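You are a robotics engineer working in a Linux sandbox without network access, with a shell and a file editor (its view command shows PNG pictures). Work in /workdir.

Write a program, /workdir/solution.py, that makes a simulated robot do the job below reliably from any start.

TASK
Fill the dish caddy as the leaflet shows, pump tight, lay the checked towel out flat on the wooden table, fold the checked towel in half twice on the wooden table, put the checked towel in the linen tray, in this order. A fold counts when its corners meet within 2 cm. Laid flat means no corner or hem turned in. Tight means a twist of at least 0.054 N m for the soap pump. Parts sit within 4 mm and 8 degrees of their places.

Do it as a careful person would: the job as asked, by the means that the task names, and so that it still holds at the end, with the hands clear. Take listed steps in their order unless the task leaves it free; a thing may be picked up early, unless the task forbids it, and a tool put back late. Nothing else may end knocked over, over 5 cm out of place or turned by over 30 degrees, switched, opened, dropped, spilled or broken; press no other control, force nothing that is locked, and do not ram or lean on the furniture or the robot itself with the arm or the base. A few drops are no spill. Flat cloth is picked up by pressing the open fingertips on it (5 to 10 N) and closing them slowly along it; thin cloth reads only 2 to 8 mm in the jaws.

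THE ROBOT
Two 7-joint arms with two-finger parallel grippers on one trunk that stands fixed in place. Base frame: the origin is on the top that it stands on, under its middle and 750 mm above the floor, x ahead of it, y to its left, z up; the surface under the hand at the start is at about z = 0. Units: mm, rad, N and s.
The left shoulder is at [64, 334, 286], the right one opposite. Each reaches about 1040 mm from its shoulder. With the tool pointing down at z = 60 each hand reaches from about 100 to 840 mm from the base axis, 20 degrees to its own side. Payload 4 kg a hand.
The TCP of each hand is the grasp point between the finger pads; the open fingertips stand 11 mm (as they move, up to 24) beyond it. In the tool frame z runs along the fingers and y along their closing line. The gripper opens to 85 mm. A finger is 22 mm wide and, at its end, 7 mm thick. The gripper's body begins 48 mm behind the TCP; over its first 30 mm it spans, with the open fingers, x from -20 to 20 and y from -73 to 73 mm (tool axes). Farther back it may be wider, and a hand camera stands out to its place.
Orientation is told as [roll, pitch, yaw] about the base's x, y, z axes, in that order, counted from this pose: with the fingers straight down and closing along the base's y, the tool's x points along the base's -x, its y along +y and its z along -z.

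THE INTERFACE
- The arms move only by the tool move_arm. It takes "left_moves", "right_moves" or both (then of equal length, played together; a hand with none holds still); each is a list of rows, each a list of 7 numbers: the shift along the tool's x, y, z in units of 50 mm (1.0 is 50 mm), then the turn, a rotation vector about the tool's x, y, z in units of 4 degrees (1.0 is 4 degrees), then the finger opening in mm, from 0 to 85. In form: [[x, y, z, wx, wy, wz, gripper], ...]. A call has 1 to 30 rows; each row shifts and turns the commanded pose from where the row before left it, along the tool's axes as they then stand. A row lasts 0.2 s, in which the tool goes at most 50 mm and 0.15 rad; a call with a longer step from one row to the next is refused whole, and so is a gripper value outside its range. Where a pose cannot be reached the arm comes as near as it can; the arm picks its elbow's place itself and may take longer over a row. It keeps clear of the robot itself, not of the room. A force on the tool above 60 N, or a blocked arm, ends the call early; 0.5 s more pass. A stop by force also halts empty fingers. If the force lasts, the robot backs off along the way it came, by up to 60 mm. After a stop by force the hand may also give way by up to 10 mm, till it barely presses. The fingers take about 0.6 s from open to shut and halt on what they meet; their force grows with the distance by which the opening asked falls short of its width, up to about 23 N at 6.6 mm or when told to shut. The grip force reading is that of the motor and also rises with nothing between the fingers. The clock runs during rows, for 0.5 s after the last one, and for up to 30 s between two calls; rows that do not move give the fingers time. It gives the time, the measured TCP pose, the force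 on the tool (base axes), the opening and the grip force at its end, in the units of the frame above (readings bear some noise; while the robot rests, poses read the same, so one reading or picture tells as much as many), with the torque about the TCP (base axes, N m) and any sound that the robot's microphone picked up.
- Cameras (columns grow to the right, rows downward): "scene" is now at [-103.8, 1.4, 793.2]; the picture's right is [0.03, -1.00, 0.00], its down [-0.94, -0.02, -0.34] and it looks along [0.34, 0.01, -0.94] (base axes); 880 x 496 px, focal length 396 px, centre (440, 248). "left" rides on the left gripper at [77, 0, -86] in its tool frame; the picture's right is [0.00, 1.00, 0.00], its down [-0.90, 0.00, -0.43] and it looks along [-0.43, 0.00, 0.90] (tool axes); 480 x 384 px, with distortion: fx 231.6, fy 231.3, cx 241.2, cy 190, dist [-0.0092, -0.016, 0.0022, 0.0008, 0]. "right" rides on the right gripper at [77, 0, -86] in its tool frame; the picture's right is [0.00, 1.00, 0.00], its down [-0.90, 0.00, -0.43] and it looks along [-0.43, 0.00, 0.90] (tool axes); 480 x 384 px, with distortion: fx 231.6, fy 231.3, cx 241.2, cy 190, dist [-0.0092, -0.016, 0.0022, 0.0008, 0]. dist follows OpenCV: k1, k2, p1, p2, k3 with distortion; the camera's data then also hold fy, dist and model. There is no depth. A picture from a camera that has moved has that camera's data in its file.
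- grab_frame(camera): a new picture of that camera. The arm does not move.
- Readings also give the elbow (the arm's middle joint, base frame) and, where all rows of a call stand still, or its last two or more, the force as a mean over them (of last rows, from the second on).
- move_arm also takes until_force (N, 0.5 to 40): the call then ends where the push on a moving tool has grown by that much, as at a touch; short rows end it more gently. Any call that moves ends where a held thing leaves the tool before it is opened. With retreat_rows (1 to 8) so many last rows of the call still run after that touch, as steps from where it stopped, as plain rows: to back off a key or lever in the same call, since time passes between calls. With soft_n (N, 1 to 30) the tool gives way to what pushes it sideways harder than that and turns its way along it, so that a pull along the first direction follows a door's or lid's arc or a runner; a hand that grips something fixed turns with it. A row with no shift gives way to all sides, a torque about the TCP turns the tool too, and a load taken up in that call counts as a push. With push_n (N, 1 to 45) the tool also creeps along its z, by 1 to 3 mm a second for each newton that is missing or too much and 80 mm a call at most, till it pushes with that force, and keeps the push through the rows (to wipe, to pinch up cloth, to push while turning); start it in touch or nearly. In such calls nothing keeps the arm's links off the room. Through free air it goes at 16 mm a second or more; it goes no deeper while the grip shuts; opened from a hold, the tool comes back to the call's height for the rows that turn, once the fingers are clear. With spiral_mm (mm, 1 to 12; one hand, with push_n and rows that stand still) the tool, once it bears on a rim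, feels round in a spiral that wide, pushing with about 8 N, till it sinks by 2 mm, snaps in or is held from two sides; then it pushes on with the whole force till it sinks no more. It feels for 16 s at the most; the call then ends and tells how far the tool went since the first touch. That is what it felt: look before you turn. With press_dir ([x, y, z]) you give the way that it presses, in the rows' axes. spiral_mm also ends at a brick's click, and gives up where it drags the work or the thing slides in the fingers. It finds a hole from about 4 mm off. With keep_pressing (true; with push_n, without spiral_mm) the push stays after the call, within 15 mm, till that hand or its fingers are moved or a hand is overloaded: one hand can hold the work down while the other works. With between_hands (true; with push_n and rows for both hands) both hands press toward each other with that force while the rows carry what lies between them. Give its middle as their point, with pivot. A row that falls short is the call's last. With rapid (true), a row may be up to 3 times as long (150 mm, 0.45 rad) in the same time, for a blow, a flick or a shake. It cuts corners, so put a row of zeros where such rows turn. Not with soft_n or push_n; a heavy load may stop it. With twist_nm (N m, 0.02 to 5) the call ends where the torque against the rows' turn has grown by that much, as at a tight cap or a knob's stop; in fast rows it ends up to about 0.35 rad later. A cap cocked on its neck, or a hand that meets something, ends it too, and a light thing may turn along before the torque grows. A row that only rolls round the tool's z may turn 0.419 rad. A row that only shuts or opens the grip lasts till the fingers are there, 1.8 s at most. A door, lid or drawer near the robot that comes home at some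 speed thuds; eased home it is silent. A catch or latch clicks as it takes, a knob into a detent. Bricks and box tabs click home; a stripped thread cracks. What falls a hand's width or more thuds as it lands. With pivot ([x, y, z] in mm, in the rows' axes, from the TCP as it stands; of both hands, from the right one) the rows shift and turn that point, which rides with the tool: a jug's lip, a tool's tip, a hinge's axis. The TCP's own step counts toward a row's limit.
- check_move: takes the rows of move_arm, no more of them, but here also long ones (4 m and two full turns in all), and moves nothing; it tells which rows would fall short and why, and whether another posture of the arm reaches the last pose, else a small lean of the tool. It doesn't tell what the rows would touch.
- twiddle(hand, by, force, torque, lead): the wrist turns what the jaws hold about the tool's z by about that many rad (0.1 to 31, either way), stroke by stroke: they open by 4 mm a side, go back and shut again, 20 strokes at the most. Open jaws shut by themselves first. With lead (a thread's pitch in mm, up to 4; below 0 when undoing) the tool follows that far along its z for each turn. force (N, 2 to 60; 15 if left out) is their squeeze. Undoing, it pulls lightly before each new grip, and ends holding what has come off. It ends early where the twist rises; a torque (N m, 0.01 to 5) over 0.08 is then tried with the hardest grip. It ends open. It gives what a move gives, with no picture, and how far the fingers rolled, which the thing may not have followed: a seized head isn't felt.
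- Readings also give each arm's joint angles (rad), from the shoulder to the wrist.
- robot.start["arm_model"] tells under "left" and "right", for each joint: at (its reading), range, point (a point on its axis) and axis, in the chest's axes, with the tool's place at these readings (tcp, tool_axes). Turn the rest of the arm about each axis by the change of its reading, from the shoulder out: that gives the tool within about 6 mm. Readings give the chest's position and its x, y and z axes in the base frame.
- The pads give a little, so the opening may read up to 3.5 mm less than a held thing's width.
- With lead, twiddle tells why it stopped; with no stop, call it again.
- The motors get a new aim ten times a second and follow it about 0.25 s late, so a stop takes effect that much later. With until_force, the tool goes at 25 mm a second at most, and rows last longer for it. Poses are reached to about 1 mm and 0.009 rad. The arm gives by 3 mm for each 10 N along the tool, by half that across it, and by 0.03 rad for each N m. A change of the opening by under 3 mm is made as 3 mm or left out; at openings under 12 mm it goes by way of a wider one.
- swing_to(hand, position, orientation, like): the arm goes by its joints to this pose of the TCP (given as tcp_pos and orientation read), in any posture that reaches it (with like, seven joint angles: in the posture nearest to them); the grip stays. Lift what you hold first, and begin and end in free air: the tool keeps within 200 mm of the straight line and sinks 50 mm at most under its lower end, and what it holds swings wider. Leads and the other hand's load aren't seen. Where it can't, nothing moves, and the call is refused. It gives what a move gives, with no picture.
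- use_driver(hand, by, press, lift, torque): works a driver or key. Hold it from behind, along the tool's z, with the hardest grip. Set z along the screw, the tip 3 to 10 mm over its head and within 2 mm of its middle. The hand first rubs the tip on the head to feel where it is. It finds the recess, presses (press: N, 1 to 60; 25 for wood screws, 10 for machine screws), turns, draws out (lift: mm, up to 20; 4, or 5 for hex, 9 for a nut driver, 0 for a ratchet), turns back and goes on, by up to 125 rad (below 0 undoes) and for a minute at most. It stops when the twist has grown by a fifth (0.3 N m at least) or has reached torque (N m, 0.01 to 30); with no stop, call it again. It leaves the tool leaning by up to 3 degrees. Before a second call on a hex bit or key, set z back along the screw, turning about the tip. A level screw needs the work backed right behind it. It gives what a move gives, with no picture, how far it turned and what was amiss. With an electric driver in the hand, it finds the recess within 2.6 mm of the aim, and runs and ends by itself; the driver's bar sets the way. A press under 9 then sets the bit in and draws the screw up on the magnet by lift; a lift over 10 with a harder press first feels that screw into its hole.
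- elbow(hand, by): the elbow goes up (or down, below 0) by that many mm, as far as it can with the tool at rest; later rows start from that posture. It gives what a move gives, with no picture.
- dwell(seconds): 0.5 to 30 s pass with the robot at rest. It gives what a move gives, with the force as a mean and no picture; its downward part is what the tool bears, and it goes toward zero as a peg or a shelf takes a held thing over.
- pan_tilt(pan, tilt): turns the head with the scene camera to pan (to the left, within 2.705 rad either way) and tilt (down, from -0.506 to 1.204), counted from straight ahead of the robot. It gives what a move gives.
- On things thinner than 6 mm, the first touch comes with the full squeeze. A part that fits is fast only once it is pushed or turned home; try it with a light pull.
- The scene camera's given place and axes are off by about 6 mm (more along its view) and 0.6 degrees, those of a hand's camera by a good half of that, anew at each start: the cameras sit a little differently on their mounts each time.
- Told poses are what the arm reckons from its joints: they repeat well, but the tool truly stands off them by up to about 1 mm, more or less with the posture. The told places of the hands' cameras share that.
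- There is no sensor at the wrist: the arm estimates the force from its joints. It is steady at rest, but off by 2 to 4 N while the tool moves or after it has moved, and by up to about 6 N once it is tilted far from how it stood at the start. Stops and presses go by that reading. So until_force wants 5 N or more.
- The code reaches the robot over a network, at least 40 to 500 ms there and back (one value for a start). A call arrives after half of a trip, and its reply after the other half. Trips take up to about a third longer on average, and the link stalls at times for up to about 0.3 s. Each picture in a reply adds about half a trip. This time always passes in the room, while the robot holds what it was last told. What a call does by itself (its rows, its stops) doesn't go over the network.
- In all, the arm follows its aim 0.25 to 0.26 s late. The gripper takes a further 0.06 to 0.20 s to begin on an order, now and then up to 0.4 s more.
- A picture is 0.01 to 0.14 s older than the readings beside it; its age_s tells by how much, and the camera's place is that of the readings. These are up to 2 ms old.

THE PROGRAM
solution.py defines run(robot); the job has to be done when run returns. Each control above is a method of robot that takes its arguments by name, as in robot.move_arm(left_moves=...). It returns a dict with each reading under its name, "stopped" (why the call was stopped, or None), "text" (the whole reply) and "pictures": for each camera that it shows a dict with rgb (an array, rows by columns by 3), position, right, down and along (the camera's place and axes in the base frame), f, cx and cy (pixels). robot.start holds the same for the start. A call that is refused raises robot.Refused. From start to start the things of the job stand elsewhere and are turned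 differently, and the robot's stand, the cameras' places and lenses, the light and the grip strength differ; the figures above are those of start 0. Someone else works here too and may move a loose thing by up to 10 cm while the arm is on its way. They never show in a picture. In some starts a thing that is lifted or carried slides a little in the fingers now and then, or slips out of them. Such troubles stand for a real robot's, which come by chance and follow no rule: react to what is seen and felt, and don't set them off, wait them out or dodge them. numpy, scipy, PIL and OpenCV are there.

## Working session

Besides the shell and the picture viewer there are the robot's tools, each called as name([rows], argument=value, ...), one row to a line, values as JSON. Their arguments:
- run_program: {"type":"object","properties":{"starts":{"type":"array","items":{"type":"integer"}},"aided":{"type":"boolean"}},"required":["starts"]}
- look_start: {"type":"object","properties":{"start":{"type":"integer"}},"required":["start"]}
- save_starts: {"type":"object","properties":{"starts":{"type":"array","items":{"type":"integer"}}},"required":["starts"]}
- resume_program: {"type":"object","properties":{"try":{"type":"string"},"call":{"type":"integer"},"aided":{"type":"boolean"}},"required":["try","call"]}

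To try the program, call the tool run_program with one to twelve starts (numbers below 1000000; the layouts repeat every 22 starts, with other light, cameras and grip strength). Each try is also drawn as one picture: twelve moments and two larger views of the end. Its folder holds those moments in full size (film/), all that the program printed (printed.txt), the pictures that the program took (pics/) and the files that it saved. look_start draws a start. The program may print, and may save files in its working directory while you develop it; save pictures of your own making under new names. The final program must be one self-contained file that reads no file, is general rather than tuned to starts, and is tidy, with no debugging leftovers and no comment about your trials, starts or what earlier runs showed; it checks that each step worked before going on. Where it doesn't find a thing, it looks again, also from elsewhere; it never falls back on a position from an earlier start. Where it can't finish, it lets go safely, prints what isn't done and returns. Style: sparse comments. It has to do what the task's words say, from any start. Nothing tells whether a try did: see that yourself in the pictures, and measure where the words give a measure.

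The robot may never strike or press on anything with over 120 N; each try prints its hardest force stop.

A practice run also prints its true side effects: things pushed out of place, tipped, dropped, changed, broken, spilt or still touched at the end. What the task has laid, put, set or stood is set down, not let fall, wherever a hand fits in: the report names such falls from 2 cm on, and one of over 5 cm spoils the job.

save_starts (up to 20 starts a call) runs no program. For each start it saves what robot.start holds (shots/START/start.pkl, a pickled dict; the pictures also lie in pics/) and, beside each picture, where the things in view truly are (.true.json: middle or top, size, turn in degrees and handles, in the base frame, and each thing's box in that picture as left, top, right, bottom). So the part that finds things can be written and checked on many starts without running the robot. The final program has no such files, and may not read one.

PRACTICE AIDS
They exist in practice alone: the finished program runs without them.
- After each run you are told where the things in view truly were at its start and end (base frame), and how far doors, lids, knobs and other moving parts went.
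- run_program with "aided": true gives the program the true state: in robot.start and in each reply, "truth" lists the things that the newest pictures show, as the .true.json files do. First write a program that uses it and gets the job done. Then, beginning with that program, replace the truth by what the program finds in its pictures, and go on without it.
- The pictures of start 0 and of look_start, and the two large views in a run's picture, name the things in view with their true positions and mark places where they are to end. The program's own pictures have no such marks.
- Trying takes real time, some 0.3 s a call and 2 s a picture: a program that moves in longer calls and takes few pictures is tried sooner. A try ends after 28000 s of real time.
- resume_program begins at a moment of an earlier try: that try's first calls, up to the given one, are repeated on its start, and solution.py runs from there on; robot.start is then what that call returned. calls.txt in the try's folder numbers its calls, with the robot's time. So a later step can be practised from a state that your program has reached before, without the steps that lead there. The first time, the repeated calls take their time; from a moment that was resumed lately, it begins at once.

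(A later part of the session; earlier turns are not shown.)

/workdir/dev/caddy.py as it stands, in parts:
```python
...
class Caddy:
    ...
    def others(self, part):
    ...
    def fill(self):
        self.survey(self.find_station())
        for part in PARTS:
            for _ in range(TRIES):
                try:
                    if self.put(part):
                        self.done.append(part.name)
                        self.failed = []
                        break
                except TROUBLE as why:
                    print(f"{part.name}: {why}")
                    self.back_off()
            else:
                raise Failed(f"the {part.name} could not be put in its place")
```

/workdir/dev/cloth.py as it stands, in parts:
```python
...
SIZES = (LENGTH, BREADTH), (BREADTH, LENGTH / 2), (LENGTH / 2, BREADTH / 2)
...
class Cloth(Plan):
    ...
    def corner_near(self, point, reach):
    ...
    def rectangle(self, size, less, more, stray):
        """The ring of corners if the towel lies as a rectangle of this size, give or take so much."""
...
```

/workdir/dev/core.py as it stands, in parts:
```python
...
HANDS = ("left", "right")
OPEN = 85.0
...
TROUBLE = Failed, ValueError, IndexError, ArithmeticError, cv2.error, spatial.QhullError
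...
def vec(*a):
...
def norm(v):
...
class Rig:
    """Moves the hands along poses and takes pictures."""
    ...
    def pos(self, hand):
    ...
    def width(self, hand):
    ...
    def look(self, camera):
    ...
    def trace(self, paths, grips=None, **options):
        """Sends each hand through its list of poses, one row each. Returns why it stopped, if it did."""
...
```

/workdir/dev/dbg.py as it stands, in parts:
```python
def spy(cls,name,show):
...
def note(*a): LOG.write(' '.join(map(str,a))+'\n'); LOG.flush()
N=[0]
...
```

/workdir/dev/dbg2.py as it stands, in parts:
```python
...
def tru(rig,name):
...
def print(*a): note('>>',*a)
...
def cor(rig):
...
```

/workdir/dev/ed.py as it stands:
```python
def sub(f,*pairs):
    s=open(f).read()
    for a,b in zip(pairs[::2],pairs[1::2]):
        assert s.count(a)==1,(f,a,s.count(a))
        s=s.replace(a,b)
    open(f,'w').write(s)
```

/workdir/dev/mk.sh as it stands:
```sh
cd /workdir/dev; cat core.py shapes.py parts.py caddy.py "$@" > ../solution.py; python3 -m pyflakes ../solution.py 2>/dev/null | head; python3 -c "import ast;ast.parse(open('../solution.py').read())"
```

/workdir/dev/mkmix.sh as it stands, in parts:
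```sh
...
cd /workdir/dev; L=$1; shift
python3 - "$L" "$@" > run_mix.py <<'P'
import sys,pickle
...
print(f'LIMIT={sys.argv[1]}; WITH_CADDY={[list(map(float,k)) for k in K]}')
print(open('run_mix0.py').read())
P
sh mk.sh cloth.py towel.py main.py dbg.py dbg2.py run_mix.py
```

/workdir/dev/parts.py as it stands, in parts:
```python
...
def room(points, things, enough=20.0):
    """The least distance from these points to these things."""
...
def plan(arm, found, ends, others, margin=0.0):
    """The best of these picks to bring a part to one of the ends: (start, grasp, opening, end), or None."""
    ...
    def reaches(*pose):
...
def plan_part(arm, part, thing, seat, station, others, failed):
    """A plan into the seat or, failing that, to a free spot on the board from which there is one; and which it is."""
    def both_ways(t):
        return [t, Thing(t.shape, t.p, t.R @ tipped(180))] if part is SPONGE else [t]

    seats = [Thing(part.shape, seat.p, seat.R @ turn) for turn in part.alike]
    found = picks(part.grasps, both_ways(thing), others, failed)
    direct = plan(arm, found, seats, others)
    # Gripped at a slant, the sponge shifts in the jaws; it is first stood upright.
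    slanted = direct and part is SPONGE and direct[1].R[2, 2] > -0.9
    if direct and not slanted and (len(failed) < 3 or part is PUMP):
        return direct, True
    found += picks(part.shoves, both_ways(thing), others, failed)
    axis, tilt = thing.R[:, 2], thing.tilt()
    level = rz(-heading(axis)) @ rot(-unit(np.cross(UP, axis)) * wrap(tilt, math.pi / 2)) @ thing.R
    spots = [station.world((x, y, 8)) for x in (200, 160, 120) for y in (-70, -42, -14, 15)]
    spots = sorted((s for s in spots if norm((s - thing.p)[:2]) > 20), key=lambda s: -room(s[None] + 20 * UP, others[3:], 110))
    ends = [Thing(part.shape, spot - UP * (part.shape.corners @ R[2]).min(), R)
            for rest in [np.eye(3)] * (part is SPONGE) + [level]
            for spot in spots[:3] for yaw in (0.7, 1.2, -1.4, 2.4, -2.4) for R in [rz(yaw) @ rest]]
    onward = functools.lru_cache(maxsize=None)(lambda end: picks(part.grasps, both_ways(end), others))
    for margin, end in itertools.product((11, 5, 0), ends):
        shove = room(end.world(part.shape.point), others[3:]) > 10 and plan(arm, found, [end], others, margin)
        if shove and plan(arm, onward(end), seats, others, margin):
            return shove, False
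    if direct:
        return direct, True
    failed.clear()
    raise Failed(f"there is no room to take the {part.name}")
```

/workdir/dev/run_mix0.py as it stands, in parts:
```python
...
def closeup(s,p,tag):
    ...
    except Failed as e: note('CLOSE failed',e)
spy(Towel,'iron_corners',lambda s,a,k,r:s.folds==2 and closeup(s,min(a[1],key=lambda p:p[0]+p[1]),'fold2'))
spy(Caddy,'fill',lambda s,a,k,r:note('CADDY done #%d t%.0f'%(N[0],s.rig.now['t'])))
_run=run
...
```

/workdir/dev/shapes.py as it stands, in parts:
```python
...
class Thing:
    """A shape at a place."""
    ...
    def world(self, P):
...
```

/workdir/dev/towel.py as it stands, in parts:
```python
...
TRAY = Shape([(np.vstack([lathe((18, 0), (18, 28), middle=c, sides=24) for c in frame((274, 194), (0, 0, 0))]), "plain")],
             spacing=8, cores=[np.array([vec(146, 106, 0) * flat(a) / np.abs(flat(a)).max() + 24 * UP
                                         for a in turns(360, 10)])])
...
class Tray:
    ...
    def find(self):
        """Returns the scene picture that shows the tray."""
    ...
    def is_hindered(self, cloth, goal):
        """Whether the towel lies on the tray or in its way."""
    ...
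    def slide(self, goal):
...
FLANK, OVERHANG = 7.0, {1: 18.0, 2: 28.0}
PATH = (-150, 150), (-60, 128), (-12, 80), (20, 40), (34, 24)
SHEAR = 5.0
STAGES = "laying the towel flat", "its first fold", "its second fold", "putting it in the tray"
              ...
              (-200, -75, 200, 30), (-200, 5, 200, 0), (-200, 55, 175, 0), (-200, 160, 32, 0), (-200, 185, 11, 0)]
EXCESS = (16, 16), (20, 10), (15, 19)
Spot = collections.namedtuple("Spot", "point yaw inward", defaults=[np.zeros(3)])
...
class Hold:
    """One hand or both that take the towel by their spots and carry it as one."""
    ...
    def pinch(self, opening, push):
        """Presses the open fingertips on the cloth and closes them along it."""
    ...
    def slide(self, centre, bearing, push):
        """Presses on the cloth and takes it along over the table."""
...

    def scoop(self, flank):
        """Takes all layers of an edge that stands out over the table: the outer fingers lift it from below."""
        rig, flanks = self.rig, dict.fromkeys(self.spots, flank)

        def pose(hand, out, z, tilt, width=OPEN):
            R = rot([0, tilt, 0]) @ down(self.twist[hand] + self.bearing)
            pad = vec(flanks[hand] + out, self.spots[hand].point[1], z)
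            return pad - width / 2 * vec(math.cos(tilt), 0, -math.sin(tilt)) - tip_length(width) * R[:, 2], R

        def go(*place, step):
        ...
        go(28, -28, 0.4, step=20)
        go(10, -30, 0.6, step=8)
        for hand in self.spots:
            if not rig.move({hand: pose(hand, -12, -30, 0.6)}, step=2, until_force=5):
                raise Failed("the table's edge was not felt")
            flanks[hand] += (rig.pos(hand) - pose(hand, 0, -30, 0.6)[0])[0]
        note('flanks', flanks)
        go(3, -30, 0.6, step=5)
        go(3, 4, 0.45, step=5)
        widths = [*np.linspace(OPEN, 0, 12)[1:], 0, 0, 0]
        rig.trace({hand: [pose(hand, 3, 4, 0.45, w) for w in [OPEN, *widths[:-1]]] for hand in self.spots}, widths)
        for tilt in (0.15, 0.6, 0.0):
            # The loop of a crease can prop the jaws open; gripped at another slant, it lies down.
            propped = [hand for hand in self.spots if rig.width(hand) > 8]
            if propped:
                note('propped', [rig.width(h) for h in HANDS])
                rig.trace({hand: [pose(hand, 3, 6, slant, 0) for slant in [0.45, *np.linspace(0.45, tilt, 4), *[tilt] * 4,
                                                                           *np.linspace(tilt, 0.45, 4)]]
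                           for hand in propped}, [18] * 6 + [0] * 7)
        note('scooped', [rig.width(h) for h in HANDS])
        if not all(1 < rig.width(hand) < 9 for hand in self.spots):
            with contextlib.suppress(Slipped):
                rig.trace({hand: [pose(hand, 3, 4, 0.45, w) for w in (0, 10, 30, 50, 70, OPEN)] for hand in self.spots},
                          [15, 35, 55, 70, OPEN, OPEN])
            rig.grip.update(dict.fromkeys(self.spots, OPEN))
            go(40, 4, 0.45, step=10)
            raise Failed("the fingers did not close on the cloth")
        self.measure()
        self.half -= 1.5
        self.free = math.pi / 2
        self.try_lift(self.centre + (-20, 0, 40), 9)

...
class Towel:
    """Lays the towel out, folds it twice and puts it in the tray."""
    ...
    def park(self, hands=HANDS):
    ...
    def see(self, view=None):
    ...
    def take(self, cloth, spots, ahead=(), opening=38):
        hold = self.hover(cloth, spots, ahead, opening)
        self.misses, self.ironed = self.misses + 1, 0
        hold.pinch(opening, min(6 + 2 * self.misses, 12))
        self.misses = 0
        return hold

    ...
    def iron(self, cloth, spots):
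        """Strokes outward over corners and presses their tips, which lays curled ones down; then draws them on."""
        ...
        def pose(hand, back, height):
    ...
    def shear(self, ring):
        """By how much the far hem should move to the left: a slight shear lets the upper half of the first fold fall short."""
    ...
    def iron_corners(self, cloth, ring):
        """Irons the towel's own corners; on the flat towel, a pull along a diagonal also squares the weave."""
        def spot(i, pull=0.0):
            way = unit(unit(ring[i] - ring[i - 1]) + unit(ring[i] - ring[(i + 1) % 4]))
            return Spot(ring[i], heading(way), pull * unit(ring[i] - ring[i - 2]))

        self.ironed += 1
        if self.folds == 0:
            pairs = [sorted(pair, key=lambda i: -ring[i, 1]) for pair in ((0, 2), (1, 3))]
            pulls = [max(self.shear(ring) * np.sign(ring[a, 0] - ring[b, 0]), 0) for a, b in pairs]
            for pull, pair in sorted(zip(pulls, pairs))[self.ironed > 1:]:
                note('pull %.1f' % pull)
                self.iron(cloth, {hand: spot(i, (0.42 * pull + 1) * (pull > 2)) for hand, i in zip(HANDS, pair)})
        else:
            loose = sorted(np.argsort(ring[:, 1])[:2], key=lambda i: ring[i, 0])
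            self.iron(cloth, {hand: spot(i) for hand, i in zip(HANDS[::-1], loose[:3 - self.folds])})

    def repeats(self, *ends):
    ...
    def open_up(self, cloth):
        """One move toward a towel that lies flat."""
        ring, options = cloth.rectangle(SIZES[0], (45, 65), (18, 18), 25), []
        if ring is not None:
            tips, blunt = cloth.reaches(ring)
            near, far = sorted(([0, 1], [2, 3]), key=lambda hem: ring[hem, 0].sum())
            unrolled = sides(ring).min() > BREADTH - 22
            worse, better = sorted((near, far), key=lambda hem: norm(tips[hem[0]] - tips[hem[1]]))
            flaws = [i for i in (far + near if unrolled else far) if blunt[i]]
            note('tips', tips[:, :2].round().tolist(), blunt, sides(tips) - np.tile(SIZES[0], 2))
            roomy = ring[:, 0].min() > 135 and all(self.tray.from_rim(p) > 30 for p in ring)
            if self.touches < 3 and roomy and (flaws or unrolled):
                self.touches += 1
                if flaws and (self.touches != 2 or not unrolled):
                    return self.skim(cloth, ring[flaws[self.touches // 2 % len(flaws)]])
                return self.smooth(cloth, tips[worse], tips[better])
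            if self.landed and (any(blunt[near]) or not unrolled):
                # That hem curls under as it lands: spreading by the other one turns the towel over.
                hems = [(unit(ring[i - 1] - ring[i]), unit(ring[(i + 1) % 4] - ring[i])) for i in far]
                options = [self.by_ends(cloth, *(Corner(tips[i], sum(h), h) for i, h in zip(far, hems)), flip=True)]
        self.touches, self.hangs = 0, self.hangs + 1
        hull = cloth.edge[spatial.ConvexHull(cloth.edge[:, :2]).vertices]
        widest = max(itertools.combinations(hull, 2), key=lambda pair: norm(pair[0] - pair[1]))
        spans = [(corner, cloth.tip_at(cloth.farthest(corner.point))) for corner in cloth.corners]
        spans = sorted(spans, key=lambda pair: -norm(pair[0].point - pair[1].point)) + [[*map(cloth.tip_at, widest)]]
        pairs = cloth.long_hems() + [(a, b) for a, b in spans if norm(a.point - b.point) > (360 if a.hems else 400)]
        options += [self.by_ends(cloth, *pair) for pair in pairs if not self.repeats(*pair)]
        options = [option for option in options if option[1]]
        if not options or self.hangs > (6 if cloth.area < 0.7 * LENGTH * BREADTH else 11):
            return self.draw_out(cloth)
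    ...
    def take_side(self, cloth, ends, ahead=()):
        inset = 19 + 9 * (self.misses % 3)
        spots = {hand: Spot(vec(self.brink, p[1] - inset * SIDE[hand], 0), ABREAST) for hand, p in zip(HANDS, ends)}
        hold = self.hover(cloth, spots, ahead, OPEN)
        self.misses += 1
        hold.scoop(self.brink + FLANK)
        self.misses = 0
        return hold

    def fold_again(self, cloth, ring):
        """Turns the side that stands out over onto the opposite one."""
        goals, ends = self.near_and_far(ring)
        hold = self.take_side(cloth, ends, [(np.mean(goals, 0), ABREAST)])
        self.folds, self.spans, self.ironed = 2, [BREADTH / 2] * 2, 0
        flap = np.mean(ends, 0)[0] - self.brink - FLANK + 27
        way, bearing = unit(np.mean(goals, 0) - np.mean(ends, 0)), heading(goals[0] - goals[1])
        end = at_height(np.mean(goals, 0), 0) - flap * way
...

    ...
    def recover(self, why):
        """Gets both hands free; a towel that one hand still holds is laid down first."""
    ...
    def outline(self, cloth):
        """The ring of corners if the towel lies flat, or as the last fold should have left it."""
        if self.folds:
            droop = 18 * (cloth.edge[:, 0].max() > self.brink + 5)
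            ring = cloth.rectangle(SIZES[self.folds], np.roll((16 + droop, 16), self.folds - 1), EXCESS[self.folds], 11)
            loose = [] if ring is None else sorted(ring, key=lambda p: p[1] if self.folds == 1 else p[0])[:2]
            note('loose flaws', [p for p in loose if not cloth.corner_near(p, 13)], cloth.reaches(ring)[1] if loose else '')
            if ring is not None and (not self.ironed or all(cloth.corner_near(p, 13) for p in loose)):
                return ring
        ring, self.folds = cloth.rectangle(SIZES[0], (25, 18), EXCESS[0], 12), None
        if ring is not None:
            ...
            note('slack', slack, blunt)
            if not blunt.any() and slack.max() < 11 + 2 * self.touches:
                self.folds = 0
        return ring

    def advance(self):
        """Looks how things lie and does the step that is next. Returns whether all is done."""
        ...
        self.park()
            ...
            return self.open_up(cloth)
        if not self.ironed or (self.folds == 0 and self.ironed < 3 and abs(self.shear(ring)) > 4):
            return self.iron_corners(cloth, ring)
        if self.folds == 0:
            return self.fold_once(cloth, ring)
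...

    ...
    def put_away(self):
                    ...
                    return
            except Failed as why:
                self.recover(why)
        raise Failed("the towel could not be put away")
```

```bash
cd /workdir/dev; cat > e_.py <<'P'
from ed import sub
sub('parts.py',
'''for spot in spots[:3] for yaw in (0.7, 1.2, -1.4, 2.4, -2.4) for R''','''for spot in spots[:4] for yaw in (0.7, 1.2, -1.4, 2.4, -2.4, 0, 3.1) for R''',
'''    for margin, end in itertools.product((11, 5, 0), ends):
        shove = room(end.world(part.shape.point), others[3:]) > 10 and plan(arm, found, [end], others, margin)
        if shove and plan(arm, onward(end), seats, others, margin):
            return shove, False
    if direct:
        return direct, True
    failed.clear()
''','''    ends = [end for end in ends if room(end.world(part.shape.point), others[3:]) > 10]
    for margin, end in itertools.product((11, 5, 0), ends):
        shove = plan(arm, found, [end], others, margin)
        if shove and plan(arm, onward(end), seats, others, margin):
            return shove, False
    last_resort = direct or plan(arm, found, ends, others)
    if last_resort:
        return last_resort, bool(direct)
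    failed.clear()
''')
P
python3 e_.py; python3 t36.py | tail -4
cat > e_.py <<'P'
from ed import sub
sub('towel.py',
# scoop
'''    def scoop(self, flank):''','''    def scoop(self, flank, z):''',
'''        go(3, 4, 0.45, step=5)
        widths = [*np.linspace(OPEN, 0, 12)[1:], 0, 0, 0]
        rig.trace({hand: [pose(hand, 3, 4, 0.45, w) for w''','''        go(3, z, 0.45, step=5)
        widths = [*np.linspace(OPEN, 0, 12)[1:], 0, 0, 0]
        rig.trace({hand: [pose(hand, 3, z, 0.45, w) for w''',
'''pose(hand, 3, 6, slant, 0) for slant''','''pose(hand, 3, z + 2, slant, 0) for slant''',
'''[pose(hand, 3, 4, 0.45, w) for w in (0, 10, 30, 50, 70, OPEN)]''','''[pose(hand, 3, z, 0.45, w) for w in (0, 10, 30, 50, 70, OPEN)]''',
'''            go(40, 4, 0.45, step=10)''','''            go(40, z, 0.45, step=10)''',
'''hold.scoop(self.brink + FLANK)''','''hold.scoop(self.brink + FLANK, {1: 4, 2: 12}[self.folds])''',
# bias
'''- self.brink - FLANK + 27''','''- self.brink - FLANK + 24''',
'SHEAR = 5.0','SHEAR = 7.0',
'''(0.42 * pull + 1) * (pull > 2)''','''(0.42 * pull + 4) * (pull > 2)''',
'''            loose = sorted(np.argsort(ring[:, 1])[:2], key=lambda i: ring[i, 0])
            self.iron(cloth, {hand: spot(i) for hand, i in zip(HANDS[::-1], loose[:3 - self.folds])})
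''','''            self.iron(cloth, {hand: spot(i) for hand, i in zip(HANDS, self.loose(ring))})

    def loose(self, ring):
        """Which corners are not on the last crease, the left hand's first."""
        if self.folds == 0:
            return range(4)
        across, along = (ring[:, 1], ring[:, 0]) if self.folds == 1 else (ring[:, 0], ring[:, 1])
        return sorted(np.argsort(across)[:2], key=lambda i: -along[i])

    def lie_down(self, cloth, ring):
        return all(cloth.corner_near(ring[i], 13) for i in self.loose(ring))
''',
'''        if self.folds:
            droop = 18 * (cloth.edge[:, 0].max() > self.brink + 5)
            ring = cloth.rectangle(SIZES[self.folds], np.roll((16 + droop, 16), self.folds - 1), EXCESS[self.folds], 11)
            loose = [] if ring is None else sorted(ring, key=lambda p: p[1] if self.folds == 1 else p[0])[:2]
            note('loose flaws', [p for p in loose if not cloth.corner_near(p, 13)], cloth.reaches(ring)[1] if loose else '')
            if ring is not None and (not self.ironed or all(cloth.corner_near(p, 13) for p in loose)):
                return ring
''','''        if self.folds:
            droops = cloth.edge[:, 0].max() > self.brink + 5
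            less, more = (np.roll(vec(*give), self.folds - 1) for give in ((18 * droops, 0), (7 * droops, 0)))
            ring = cloth.rectangle(SIZES[self.folds], 16 + less, EXCESS[self.folds] + more, 11)
            note('lie down', ring is not None and self.lie_down(cloth, ring))
            if ring is not None and (droops or self.ironed < 2 or self.lie_down(cloth, ring)):
                return ring
''',
'''EXCESS = (16, 16), (20, 10), (15, 19)''','''EXCESS = (16, 16), (20, 10), (15, 13)''',
'''            if not blunt.any() and slack.max() < 11 + 2 * self.touches:
                self.folds = 0
''','''            self.folds = 0
            if blunt.any() or slack.max() > 11 + 2 * self.touches or (self.ironed > 1 and not self.lie_down(cloth, ring)):
                self.folds = None
''',
'''        if not self.ironed or (self.folds == 0 and self.ironed < 3 and abs(self.shear(ring)) > 4):
            return self.iron_corners(cloth, ring)
''','''        amiss = not ready and not self.lie_down(cloth, ring)
        if not self.ironed or (self.ironed < 2 and amiss) or (self.ironed < 3 and not self.folds and abs(self.shear(ring)) > 4):
            return self.iron_corners(cloth, ring)
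''',
'''            for pull, pair in sorted(zip(pulls, pairs))[self.ironed > 1:]:
''','''            for pull, pair in sorted(zip(pulls, pairs))[self.ironed > 1 and self.lie_down(cloth, ring):]:
''',
'''            tips, blunt = cloth.reaches(ring)
            near, far = sorted(([0, 1], [2, 3])''','''            tips, blunt = cloth.reaches(ring)
            blunt |= [self.ironed > 1 and not cloth.corner_near(p, 13) for p in ring]
            near, far = sorted(([0, 1], [2, 3])''',
'''        self.touches, self.hangs = 0, self.hangs + 1
''','''        self.hangs += 1
''',
'''        hold.pinch(opening, min(6 + 2 * self.misses, 12))
        self.misses = 0
''','''        hold.pinch(opening, min(6 + 2 * self.misses, 12))
        self.misses = self.touches = 0
''',
'''            except Failed as why:
                self.recover(why)
        raise''','''            except TROUBLE as why:
                self.recover(why)
        with contextlib.suppress(*TROUBLE):
            self.park()
            self.tray.find()
            if self.tray.home and not self.tray.is_hindered(self.see(), self.tray.home):
                self.tray.slide(self.tray.home)
        raise''')
P
python3 e_.py; sed -n '/def outline(self, cloth)/,/def undone/p' towel.py; cat mock.py | head -40; cat t23.py
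```

```text
(503, -409, 14) 0.0 ['0@-90/0@-50 w52 gap20 -> [ 420. -574.] t90', '50@-140/40@-90 w64 gap20 -> [ 380. -545.] t0', '0@0/0@0 w64 gap20 -> [ 260. -564.] t0'] 6.0s
(503, -409, 14) 0.8 ['50@-134/40@-90 w64 gap20 -> [ 380. -545.] t0', '0@0/0@0 w64 gap20 -> [ 260. -564.] t0'] 1.1s
(503, -409, 14) 1.6 ['50@-88/40@-90 w64 gap20 -> [ 380. -545.] t0', '0@0/0@0 w64 gap20 -> [ 260. -564.] t0'] 1.3s
(503, -409, 14) 2.4 ['0@48/0@-50 w64 gap13 -> [ 420. -574.] t90', '50@-140/40@-90 w64 gap20 -> [ 380. -545.] t0', '0@0/0@0 w64 gap20 -> [ 260. -564.] t0'] 6.7s
    def outline(self, cloth):
        """The ring of corners if the towel lies flat, or as the last fold should have left it."""
        if self.folds:
            droops = cloth.edge[:, 0].max() > self.brink + 5
            less, more = (np.roll(vec(*give), self.folds - 1) for give in ((18 * droops, 0), (7 * droops, 0)))
            ring = cloth.rectangle(SIZES[self.folds], 16 + less, EXCESS[self.folds] + more, 11)
            note('lie down', ring is not None and self.lie_down(cloth, ring))
            if ring is not None and (droops or self.ironed < 2 or self.lie_down(cloth, ring)):
                return ring
        ring, self.folds = cloth.rectangle(SIZES[0], (25, 18), EXCESS[0], 12), None
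        if ring is not None:
            tips, blunt = cloth.reaches(ring)
            slack = np.tile(SIZES[0], 2) - sides(tips)
            note('slack', slack, blunt)
            self.folds = 0
            if blunt.any() or slack.max() > 11 + 2 * self.touches or (self.ironed > 1 and not self.lie_down(cloth, ring)):
                self.folds = None
        return ring

    def advance(self):
        """Looks how things lie and does the step that is next. Returns whether all is done."""
        tray = self.tray
        self.park()
        cloth = self.see(tray.find())
        if self.folds == 2 and cloth.lies_folded_in(tray.seen):
            if tray.stands_at(tray.home):
                return True
            return tray.slide(tray.home)
        ring = self.outline(cloth)
        ends = self.near_and_far(ring)[1] if self.folds else None
        ready = self.folds and self.overhangs(ends)
        place = Thing(TRAY, (370, ends[0][1] + 135, 0)) if ready and self.folds == 2 else self.aside
        if not tray.stands_at(place):
            return self.draw_out(cloth) if tray.is_hindered(cloth, place) else tray.slide(place)
        if self.folds is None:
            return self.open_up(cloth)
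        amiss = not ready and not self.lie_down(cloth, ring)
        if not self.ironed or (self.ironed < 2 and amiss) or (self.ironed < 3 and not self.folds and abs(self.shear(ring)) > 4):
            return self.iron_corners(cloth, ring)
        if self.folds == 0:
            return self.fold_once(cloth, ring)
        if not ready:
            return self.push_out(cloth, ends)
        return self.fold_again(cloth, ring) if self.folds == 1 else self.stow(cloth, ends, tray.seen)

    def undone(self):
from util import *
import math,os
os.chdir('/workdir/out')
exec(open('/workdir/solution.py').read())
class Mock:
    class Refused(Exception): pass
    def __init__(s,pics,start=0):
        s.start=pickle.load(open(f'/workdir/shots/{start}/start.pkl','rb')); s.now=dict(s.start); s.pics=pics; s.i=0
        s.arm={h:Arm(s.start['arm_model'][h],np.array(s.start['chest position'])) for h in HANDS}
        s.now['stopped']=None; s.now['text']=''
    def reply(s): s.now=dict(s.now); return s.now
    def grab_frame(s,camera):
        r={}; r['pictures']={camera:pic('/workdir/'+s.pics[min(s.i,len(s.pics)-1)])}; s.i+=1; return r
    def put(s,h,p,R,q):
        s.now[h+'_tcp_pos']=p.round(1).tolist(); s.now[h+'_orientation']=Rotation.from_matrix(R@POINTING_DOWN).as_euler('xyz').tolist(); s.now[h+'_joint angles']=q.tolist()
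        s.now[h+'_elbow']=s.arm[h].forward(q)[2][3].tolist()
    def move_arm(s,**k):
        s.now=dict(s.now)
        for h in HANDS:
            if h+'_moves' in k:
                p=np.array(s.now[h+'_tcp_pos']);R=Rotation.from_euler('xyz',s.now[h+'_orientation']).as_matrix()@POINTING_DOWN;q=np.array(s.now[h+'_joint angles']);w=9
                for r in k[h+'_moves']:
                    assert norm(r[:3])<=1.001 and norm(r[3:6])*math.radians(4)<=.1501 and 0<=r[6]<=85,r
                    p=p+R@np.array(r[:3])*50;R=R@rot(np.array(r[3:6])*math.radians(4)); q,miss=s.arm[h].follow(q,p,R); w=min(w,s.arm[h].margin(q),9 if miss<3 else -1)
                if w<-.02: note('   tight',h,p,round(w,2),q)
                s.put(h,p,R,q); s.now[h+'_width']=max(r[6],2.3)
        s.now['t']+=.5+.2*len(k.get('left_moves') or k['right_moves']); return s.now
    def swing_to(s,hand,position,orientation,like):
        note('   swing',hand); s.put(hand,np.array(position),Rotation.from_euler('xyz',orientation).as_matrix()@POINTING_DOWN,np.array(like)); return s.reply()
    def elbow(s,hand,by): return s.reply()
    def pan_tilt(s,**k): return s.reply()
    def dwell(s,**k): return s.reply()
from mock import *
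import mock,time,glob,re
def go(run,k,**st):
    t0=time.time(); L=open(glob.glob(f'/workdir/runs/{run}*/log.txt')[0]).read().split('\n'); S=[l for l in L if l.startswith('scene')]
    rig=Rig(Mock([picfile(run,k)[9:]])); t=Towel(rig,5 if run.endswith('t11') else -45); t.brink=566; t.tray.home=Thing(TRAY,(382,102,0)); t.__dict__.update(st)
    if S: rig.offset['scene']=vec(*map(float,re.findall(r'-?\d+\.\d*',S[0])[:6]))
    note('---',run,k)
    try: t.advance()
    except Failed as e: note('FAILED',e)
for a in sys.argv[1:]:
    run,ks,*st=a.split(':')
    for k in ks.split(','): go(run,int(k),**eval('dict(%s)'%''.join(st)))
```

```bash
cd /workdir/runs; sed -i 's/- self.brink - FLANK + 24/- self.brink - FLANK + 23/' ../dev/towel.py; for s in 24 25 29; do grep -m1 "^scene" 102_start$s/log.txt; grep -m1 "^brink" 102_start$s/log.txt; grep -m1 -B4 ">> stow" 102_start$s/log.txt | cut -c1-200; grep -m1 ">> slide" 102_start$s/log.txt; done; sed -n 260,272p 102_start29/calls.txt
```

```text
scene [ -2.3   1.  -10.8   2.8 -10.4  -2.5] right [-0.8  4.2 -3.4  5.   5.6  2.1]
brink 568.0
see #237 t565 a0.26 [[436, -125], [607, -125], [600, 126], [433, 125]] TRUE [[433, -113, 9], [433, -122, 1], [434, -125, 3], [428, -115, 3]] 0.26 16.0 GAPS [12, 13, 8, 4, 9, 12]
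in tray [237.2 378.3   2. ] [4.6 2.2]
rect (246.0, 164.0) [-2.6  0.6 -0.2  3.4] stray 3.4
loose flaws [] [False False False False]
>> stow #237
>> slide #29 [386.5 112.5  -0. ] 92.9 s0.74 [385.0, 113.0, 14.0] 93.0 -> [385.  370.2   0. ]
scene [-0.8 -1.5 -0.2  3.3  1.5  5.6] right [-1.3  0.4  4.3 -0.2  3.1 -2.8]
brink 566.0
see #311 t669 a0.26 [[430, -120], [602, -124], [599, 126], [433, 125]] TRUE [[429, -124, 2], [428, -119, 4], [438, -121, 6], [428, -122, 1]] 0.26 15.0 GAPS [5, 10, 2, 10, 4, 11]
in tray [228.8 375.8   2. ] [-12.   4.]
rect (246.0, 164.0) [-2.5  8.8 -1.4  8. ] stray 2.4
loose flaws [] [False False False False]
>> stow #311
>> slide #34 [305.4 130.4   0. ] 64.3 s0.58 [306.0, 130.0, 14.0] 64.0 -> [385.  371.4   0. ]
scene [-0.3  0.4  6.4 -2.9  2.5  2.9] right [ 0.5  1.5  7.4  1.  -5.7 -1.5]
brink 566.0
see #264 t725 a0.26 [[429, -123], [600, -127], [601, 124], [433, 126]] TRUE [[434, -121, 6], [428, -117, 1], [427, -120, 3], [433, -120, 4]] 0.26 15.0 GAPS [9, 8, 2, 4, 7, 6]
in tray [228.8 380.    2. ] [0. 4.]
rect (246.0, 164.0) [0.2 5.7 1.5 4.2] stray 2.0
loose flaws [] [False False False False]
>> stow #264
>> slide #29 [316.9 115.2   0. ] 114.7 s0.79 [317.0, 117.0, 14.0] 115.0 -> [385.  370.1   0. ]
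260 717.7 s move_arm
261 720.0 s move_arm
262 721.4 s move_arm
263 724.8 s move_arm
264 725.3 s grab_frame
265 732.2 s move_arm
266 734.1 s move_arm
267 734.6 s grab_frame
268 736.6 s move_arm
269 738.6 s move_arm
270 740.1 s move_arm
271 742.6 s move_arm
272 745.2 s move_arm
```

```bash
cd /workdir/dev; cat > exp_stow.py <<'P'
def stages(rig):
    f=Rig.trace
    def g(s,paths,grips=None,**k):
        try: return f(s,paths,grips,**k)
        finally:
            if s.pos('right')[0]>500 and s.pos('right')[2]<70 and not k or s.grip['right']<30:
                s.look('right'); t=tru(s,'checked towel')
                if t:
                    c=np.array(t['own_corners']); note('   st #%d'%N[0],s.pos('right').round(),'w',[s.width(h) for h in HANDS],(c[[2,3,0]]-c[1]).astype(int).tolist(),c[1])
    Rig.trace=g
def experiment(robot):
    rig=Rig(robot); t=Towel(rig,-45); t.brink=566; rig.offset['scene']=vec(-0.3,0.4,6.4,-2.9,2.5,2.9)
    t.folds,t.ironed,t.spans=2,2,[168,168]; t.tray.home=Thing(TRAY,(317,115,0))
    variant()
    stages(rig)
    try: t.advance()
    except Failed as e: note('FAILED',e)
    c=cor(rig); note('END',(c[[2,3,0]]-c[1]).astype(int).tolist(),'G%.0f'%max(norm(a-b) for a in c for b in c))
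    builtins.print(''.join(l for l in open('log.txt') if l[:5] in ('   st','END [','FAILE','propp','scoop')))
import builtins
def variant():
    f=Hold.scoop; Hold.scoop=lambda s,flank,z:f(s,flank,4)
_mix=run
def run(robot): return experiment(robot) if robot.start['t']>1 else _mix(robot)
P
python3 - <<'P'
s=open('run_mix0.py').read()
s=s.replace("spy(Towel,'iron_corners',lambda s,a,k,r:s.folds==2 and closeup(s,min(a[1],key=lambda p:p[0]+p[1]),'fold2'))\n","")
open('run_mix0.py','w').write(s)
P
sed -i 's/run_mix.py$/run_mix.py exp_stow.py/' mkmix.sh; sed -i 's/> run_mix.py exp_stow.py/> run_mix.py/' mkmix.sh; cat mkmix.sh; sh mkmix.sh 900 31 21 35; python3 t23.py 102_start26:233:folds=0,ironed=1 102_start26:245:folds=0,ironed=2 102_start29:224:folds=2,spans=[164,164] 102_start27:292:folds=2,ironed=1,spans=[164,164] 102_start29:264:folds=2,ironed=1,spans=[168,168] 102_start24:150:folds=1,spans=[328,328] 102_start24:112; grep -v "^chk\|^moved\|^see" ../out/log.txt | cut -c1-150
```

```text
# sh mkmix.sh LIMIT caddy_starts...
cd /workdir/dev; L=$1; shift
python3 - "$L" "$@" > run_mix.py <<'P'
import sys,pickle
K=[pickle.load(open(f'/workdir/shots/{s}/start.pkl','rb'))['right_tcp_pos'] for s in sys.argv[2:]]
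print(f'LIMIT={sys.argv[1]}; WITH_CADDY={[list(map(float,k)) for k in K]}')
print(open('run_mix0.py').read())
P
sh mk.sh cloth.py towel.py main.py dbg.py dbg2.py run_mix.py exp_stow.py
--- 102_start26 233
   swing left
  #4 t8 swing_to {'hand': 'left'} l[460. 425. 330.] F[0. 0. 0.] w85.0/0.3  
rect (492.0, 328.0) [-2.2  5.3 -3.9  5.3] stray 8.8
slack [ 2.2 11.   4.  -4. ] [False False False False]
>> iron_corners #5
pull 0.0
pull 8.0
--- 102_start26 245
   swing left
  #27 t8 swing_to {'hand': 'left'} l[460. 425. 330.] F[0. 0. 0.] w85.0/0.3  
rect (492.0, 328.0) [-2.3  4.8 -3.2  6.1] stray 9.0
slack [ 2.2 11.   4.  -5.5] [False False False False]
rect (492.0, 328.0) [-2.3  4.8 -3.2  6.1] stray 9.0
tips [[211.0, 196.0], [230.0, -294.0], [547.0, -289.0], [545.0, 199.0]] [False  True False False] [ -2.2 -11.   -4.    5.5]
>> skim #28
--- 102_start29 224
   swing left
  #41 t8 swing_to {'hand': 'left'} l[460. 425. 330.] F[0. 0. 0.] w85.0/0.3  
in tray [121.9 486.8   2. ] [2.1 4.1]
rect (246.0, 164.0) [1.7 5.3 1.  2.6] stray 1.5
lie down True
>> iron_corners #42
--- 102_start27 292
   swing left
  #56 t8 swing_to {'hand': 'left'} l[460. 425. 330.] F[0. 0. 0.] w85.0/0.3  
in tray [120.8 477.3   2. ] [3. 7.]
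rect (246.0, 164.0) [0.1 6.2 2.2 5.1] stray 2.2
lie down True
>> push_out #57
--- 102_start29 264
   swing left
  #71 t8 swing_to {'hand': 'left'} l[460. 425. 330.] F[0. 0. 0.] w85.0/0.3  
in tray [228.7 380.    2. ] [0. 4.]
rect (246.0, 164.0) [0.2 5.7 1.3 4. ] stray 2.5
lie down True
>> stow #72
FAILED the table's edge was not felt
--- 102_start24 150
   swing left
  #84 t8 swing_to {'hand': 'left'} l[460. 425. 330.] F[0. 0. 0.] w85.0/0.3  
rect (328.0, 246.0) [ 7.3  0.2  2.9 -4.2] stray 2.2
lie down True
>> iron_corners #85
--- 102_start24 112
   swing left
  #97 t8 swing_to {'hand': 'left'} l[460. 425. 330.] F[0. 0. 0.] w85.0/0.3  
rect (492.0, 328.0) [-10.   -3.3  -5.9   1.9] stray 4.0
slack [4.  9.5 2.5 0.4] [False False False False]
>> iron_corners #98
pull 0.0
pull 2.7
```

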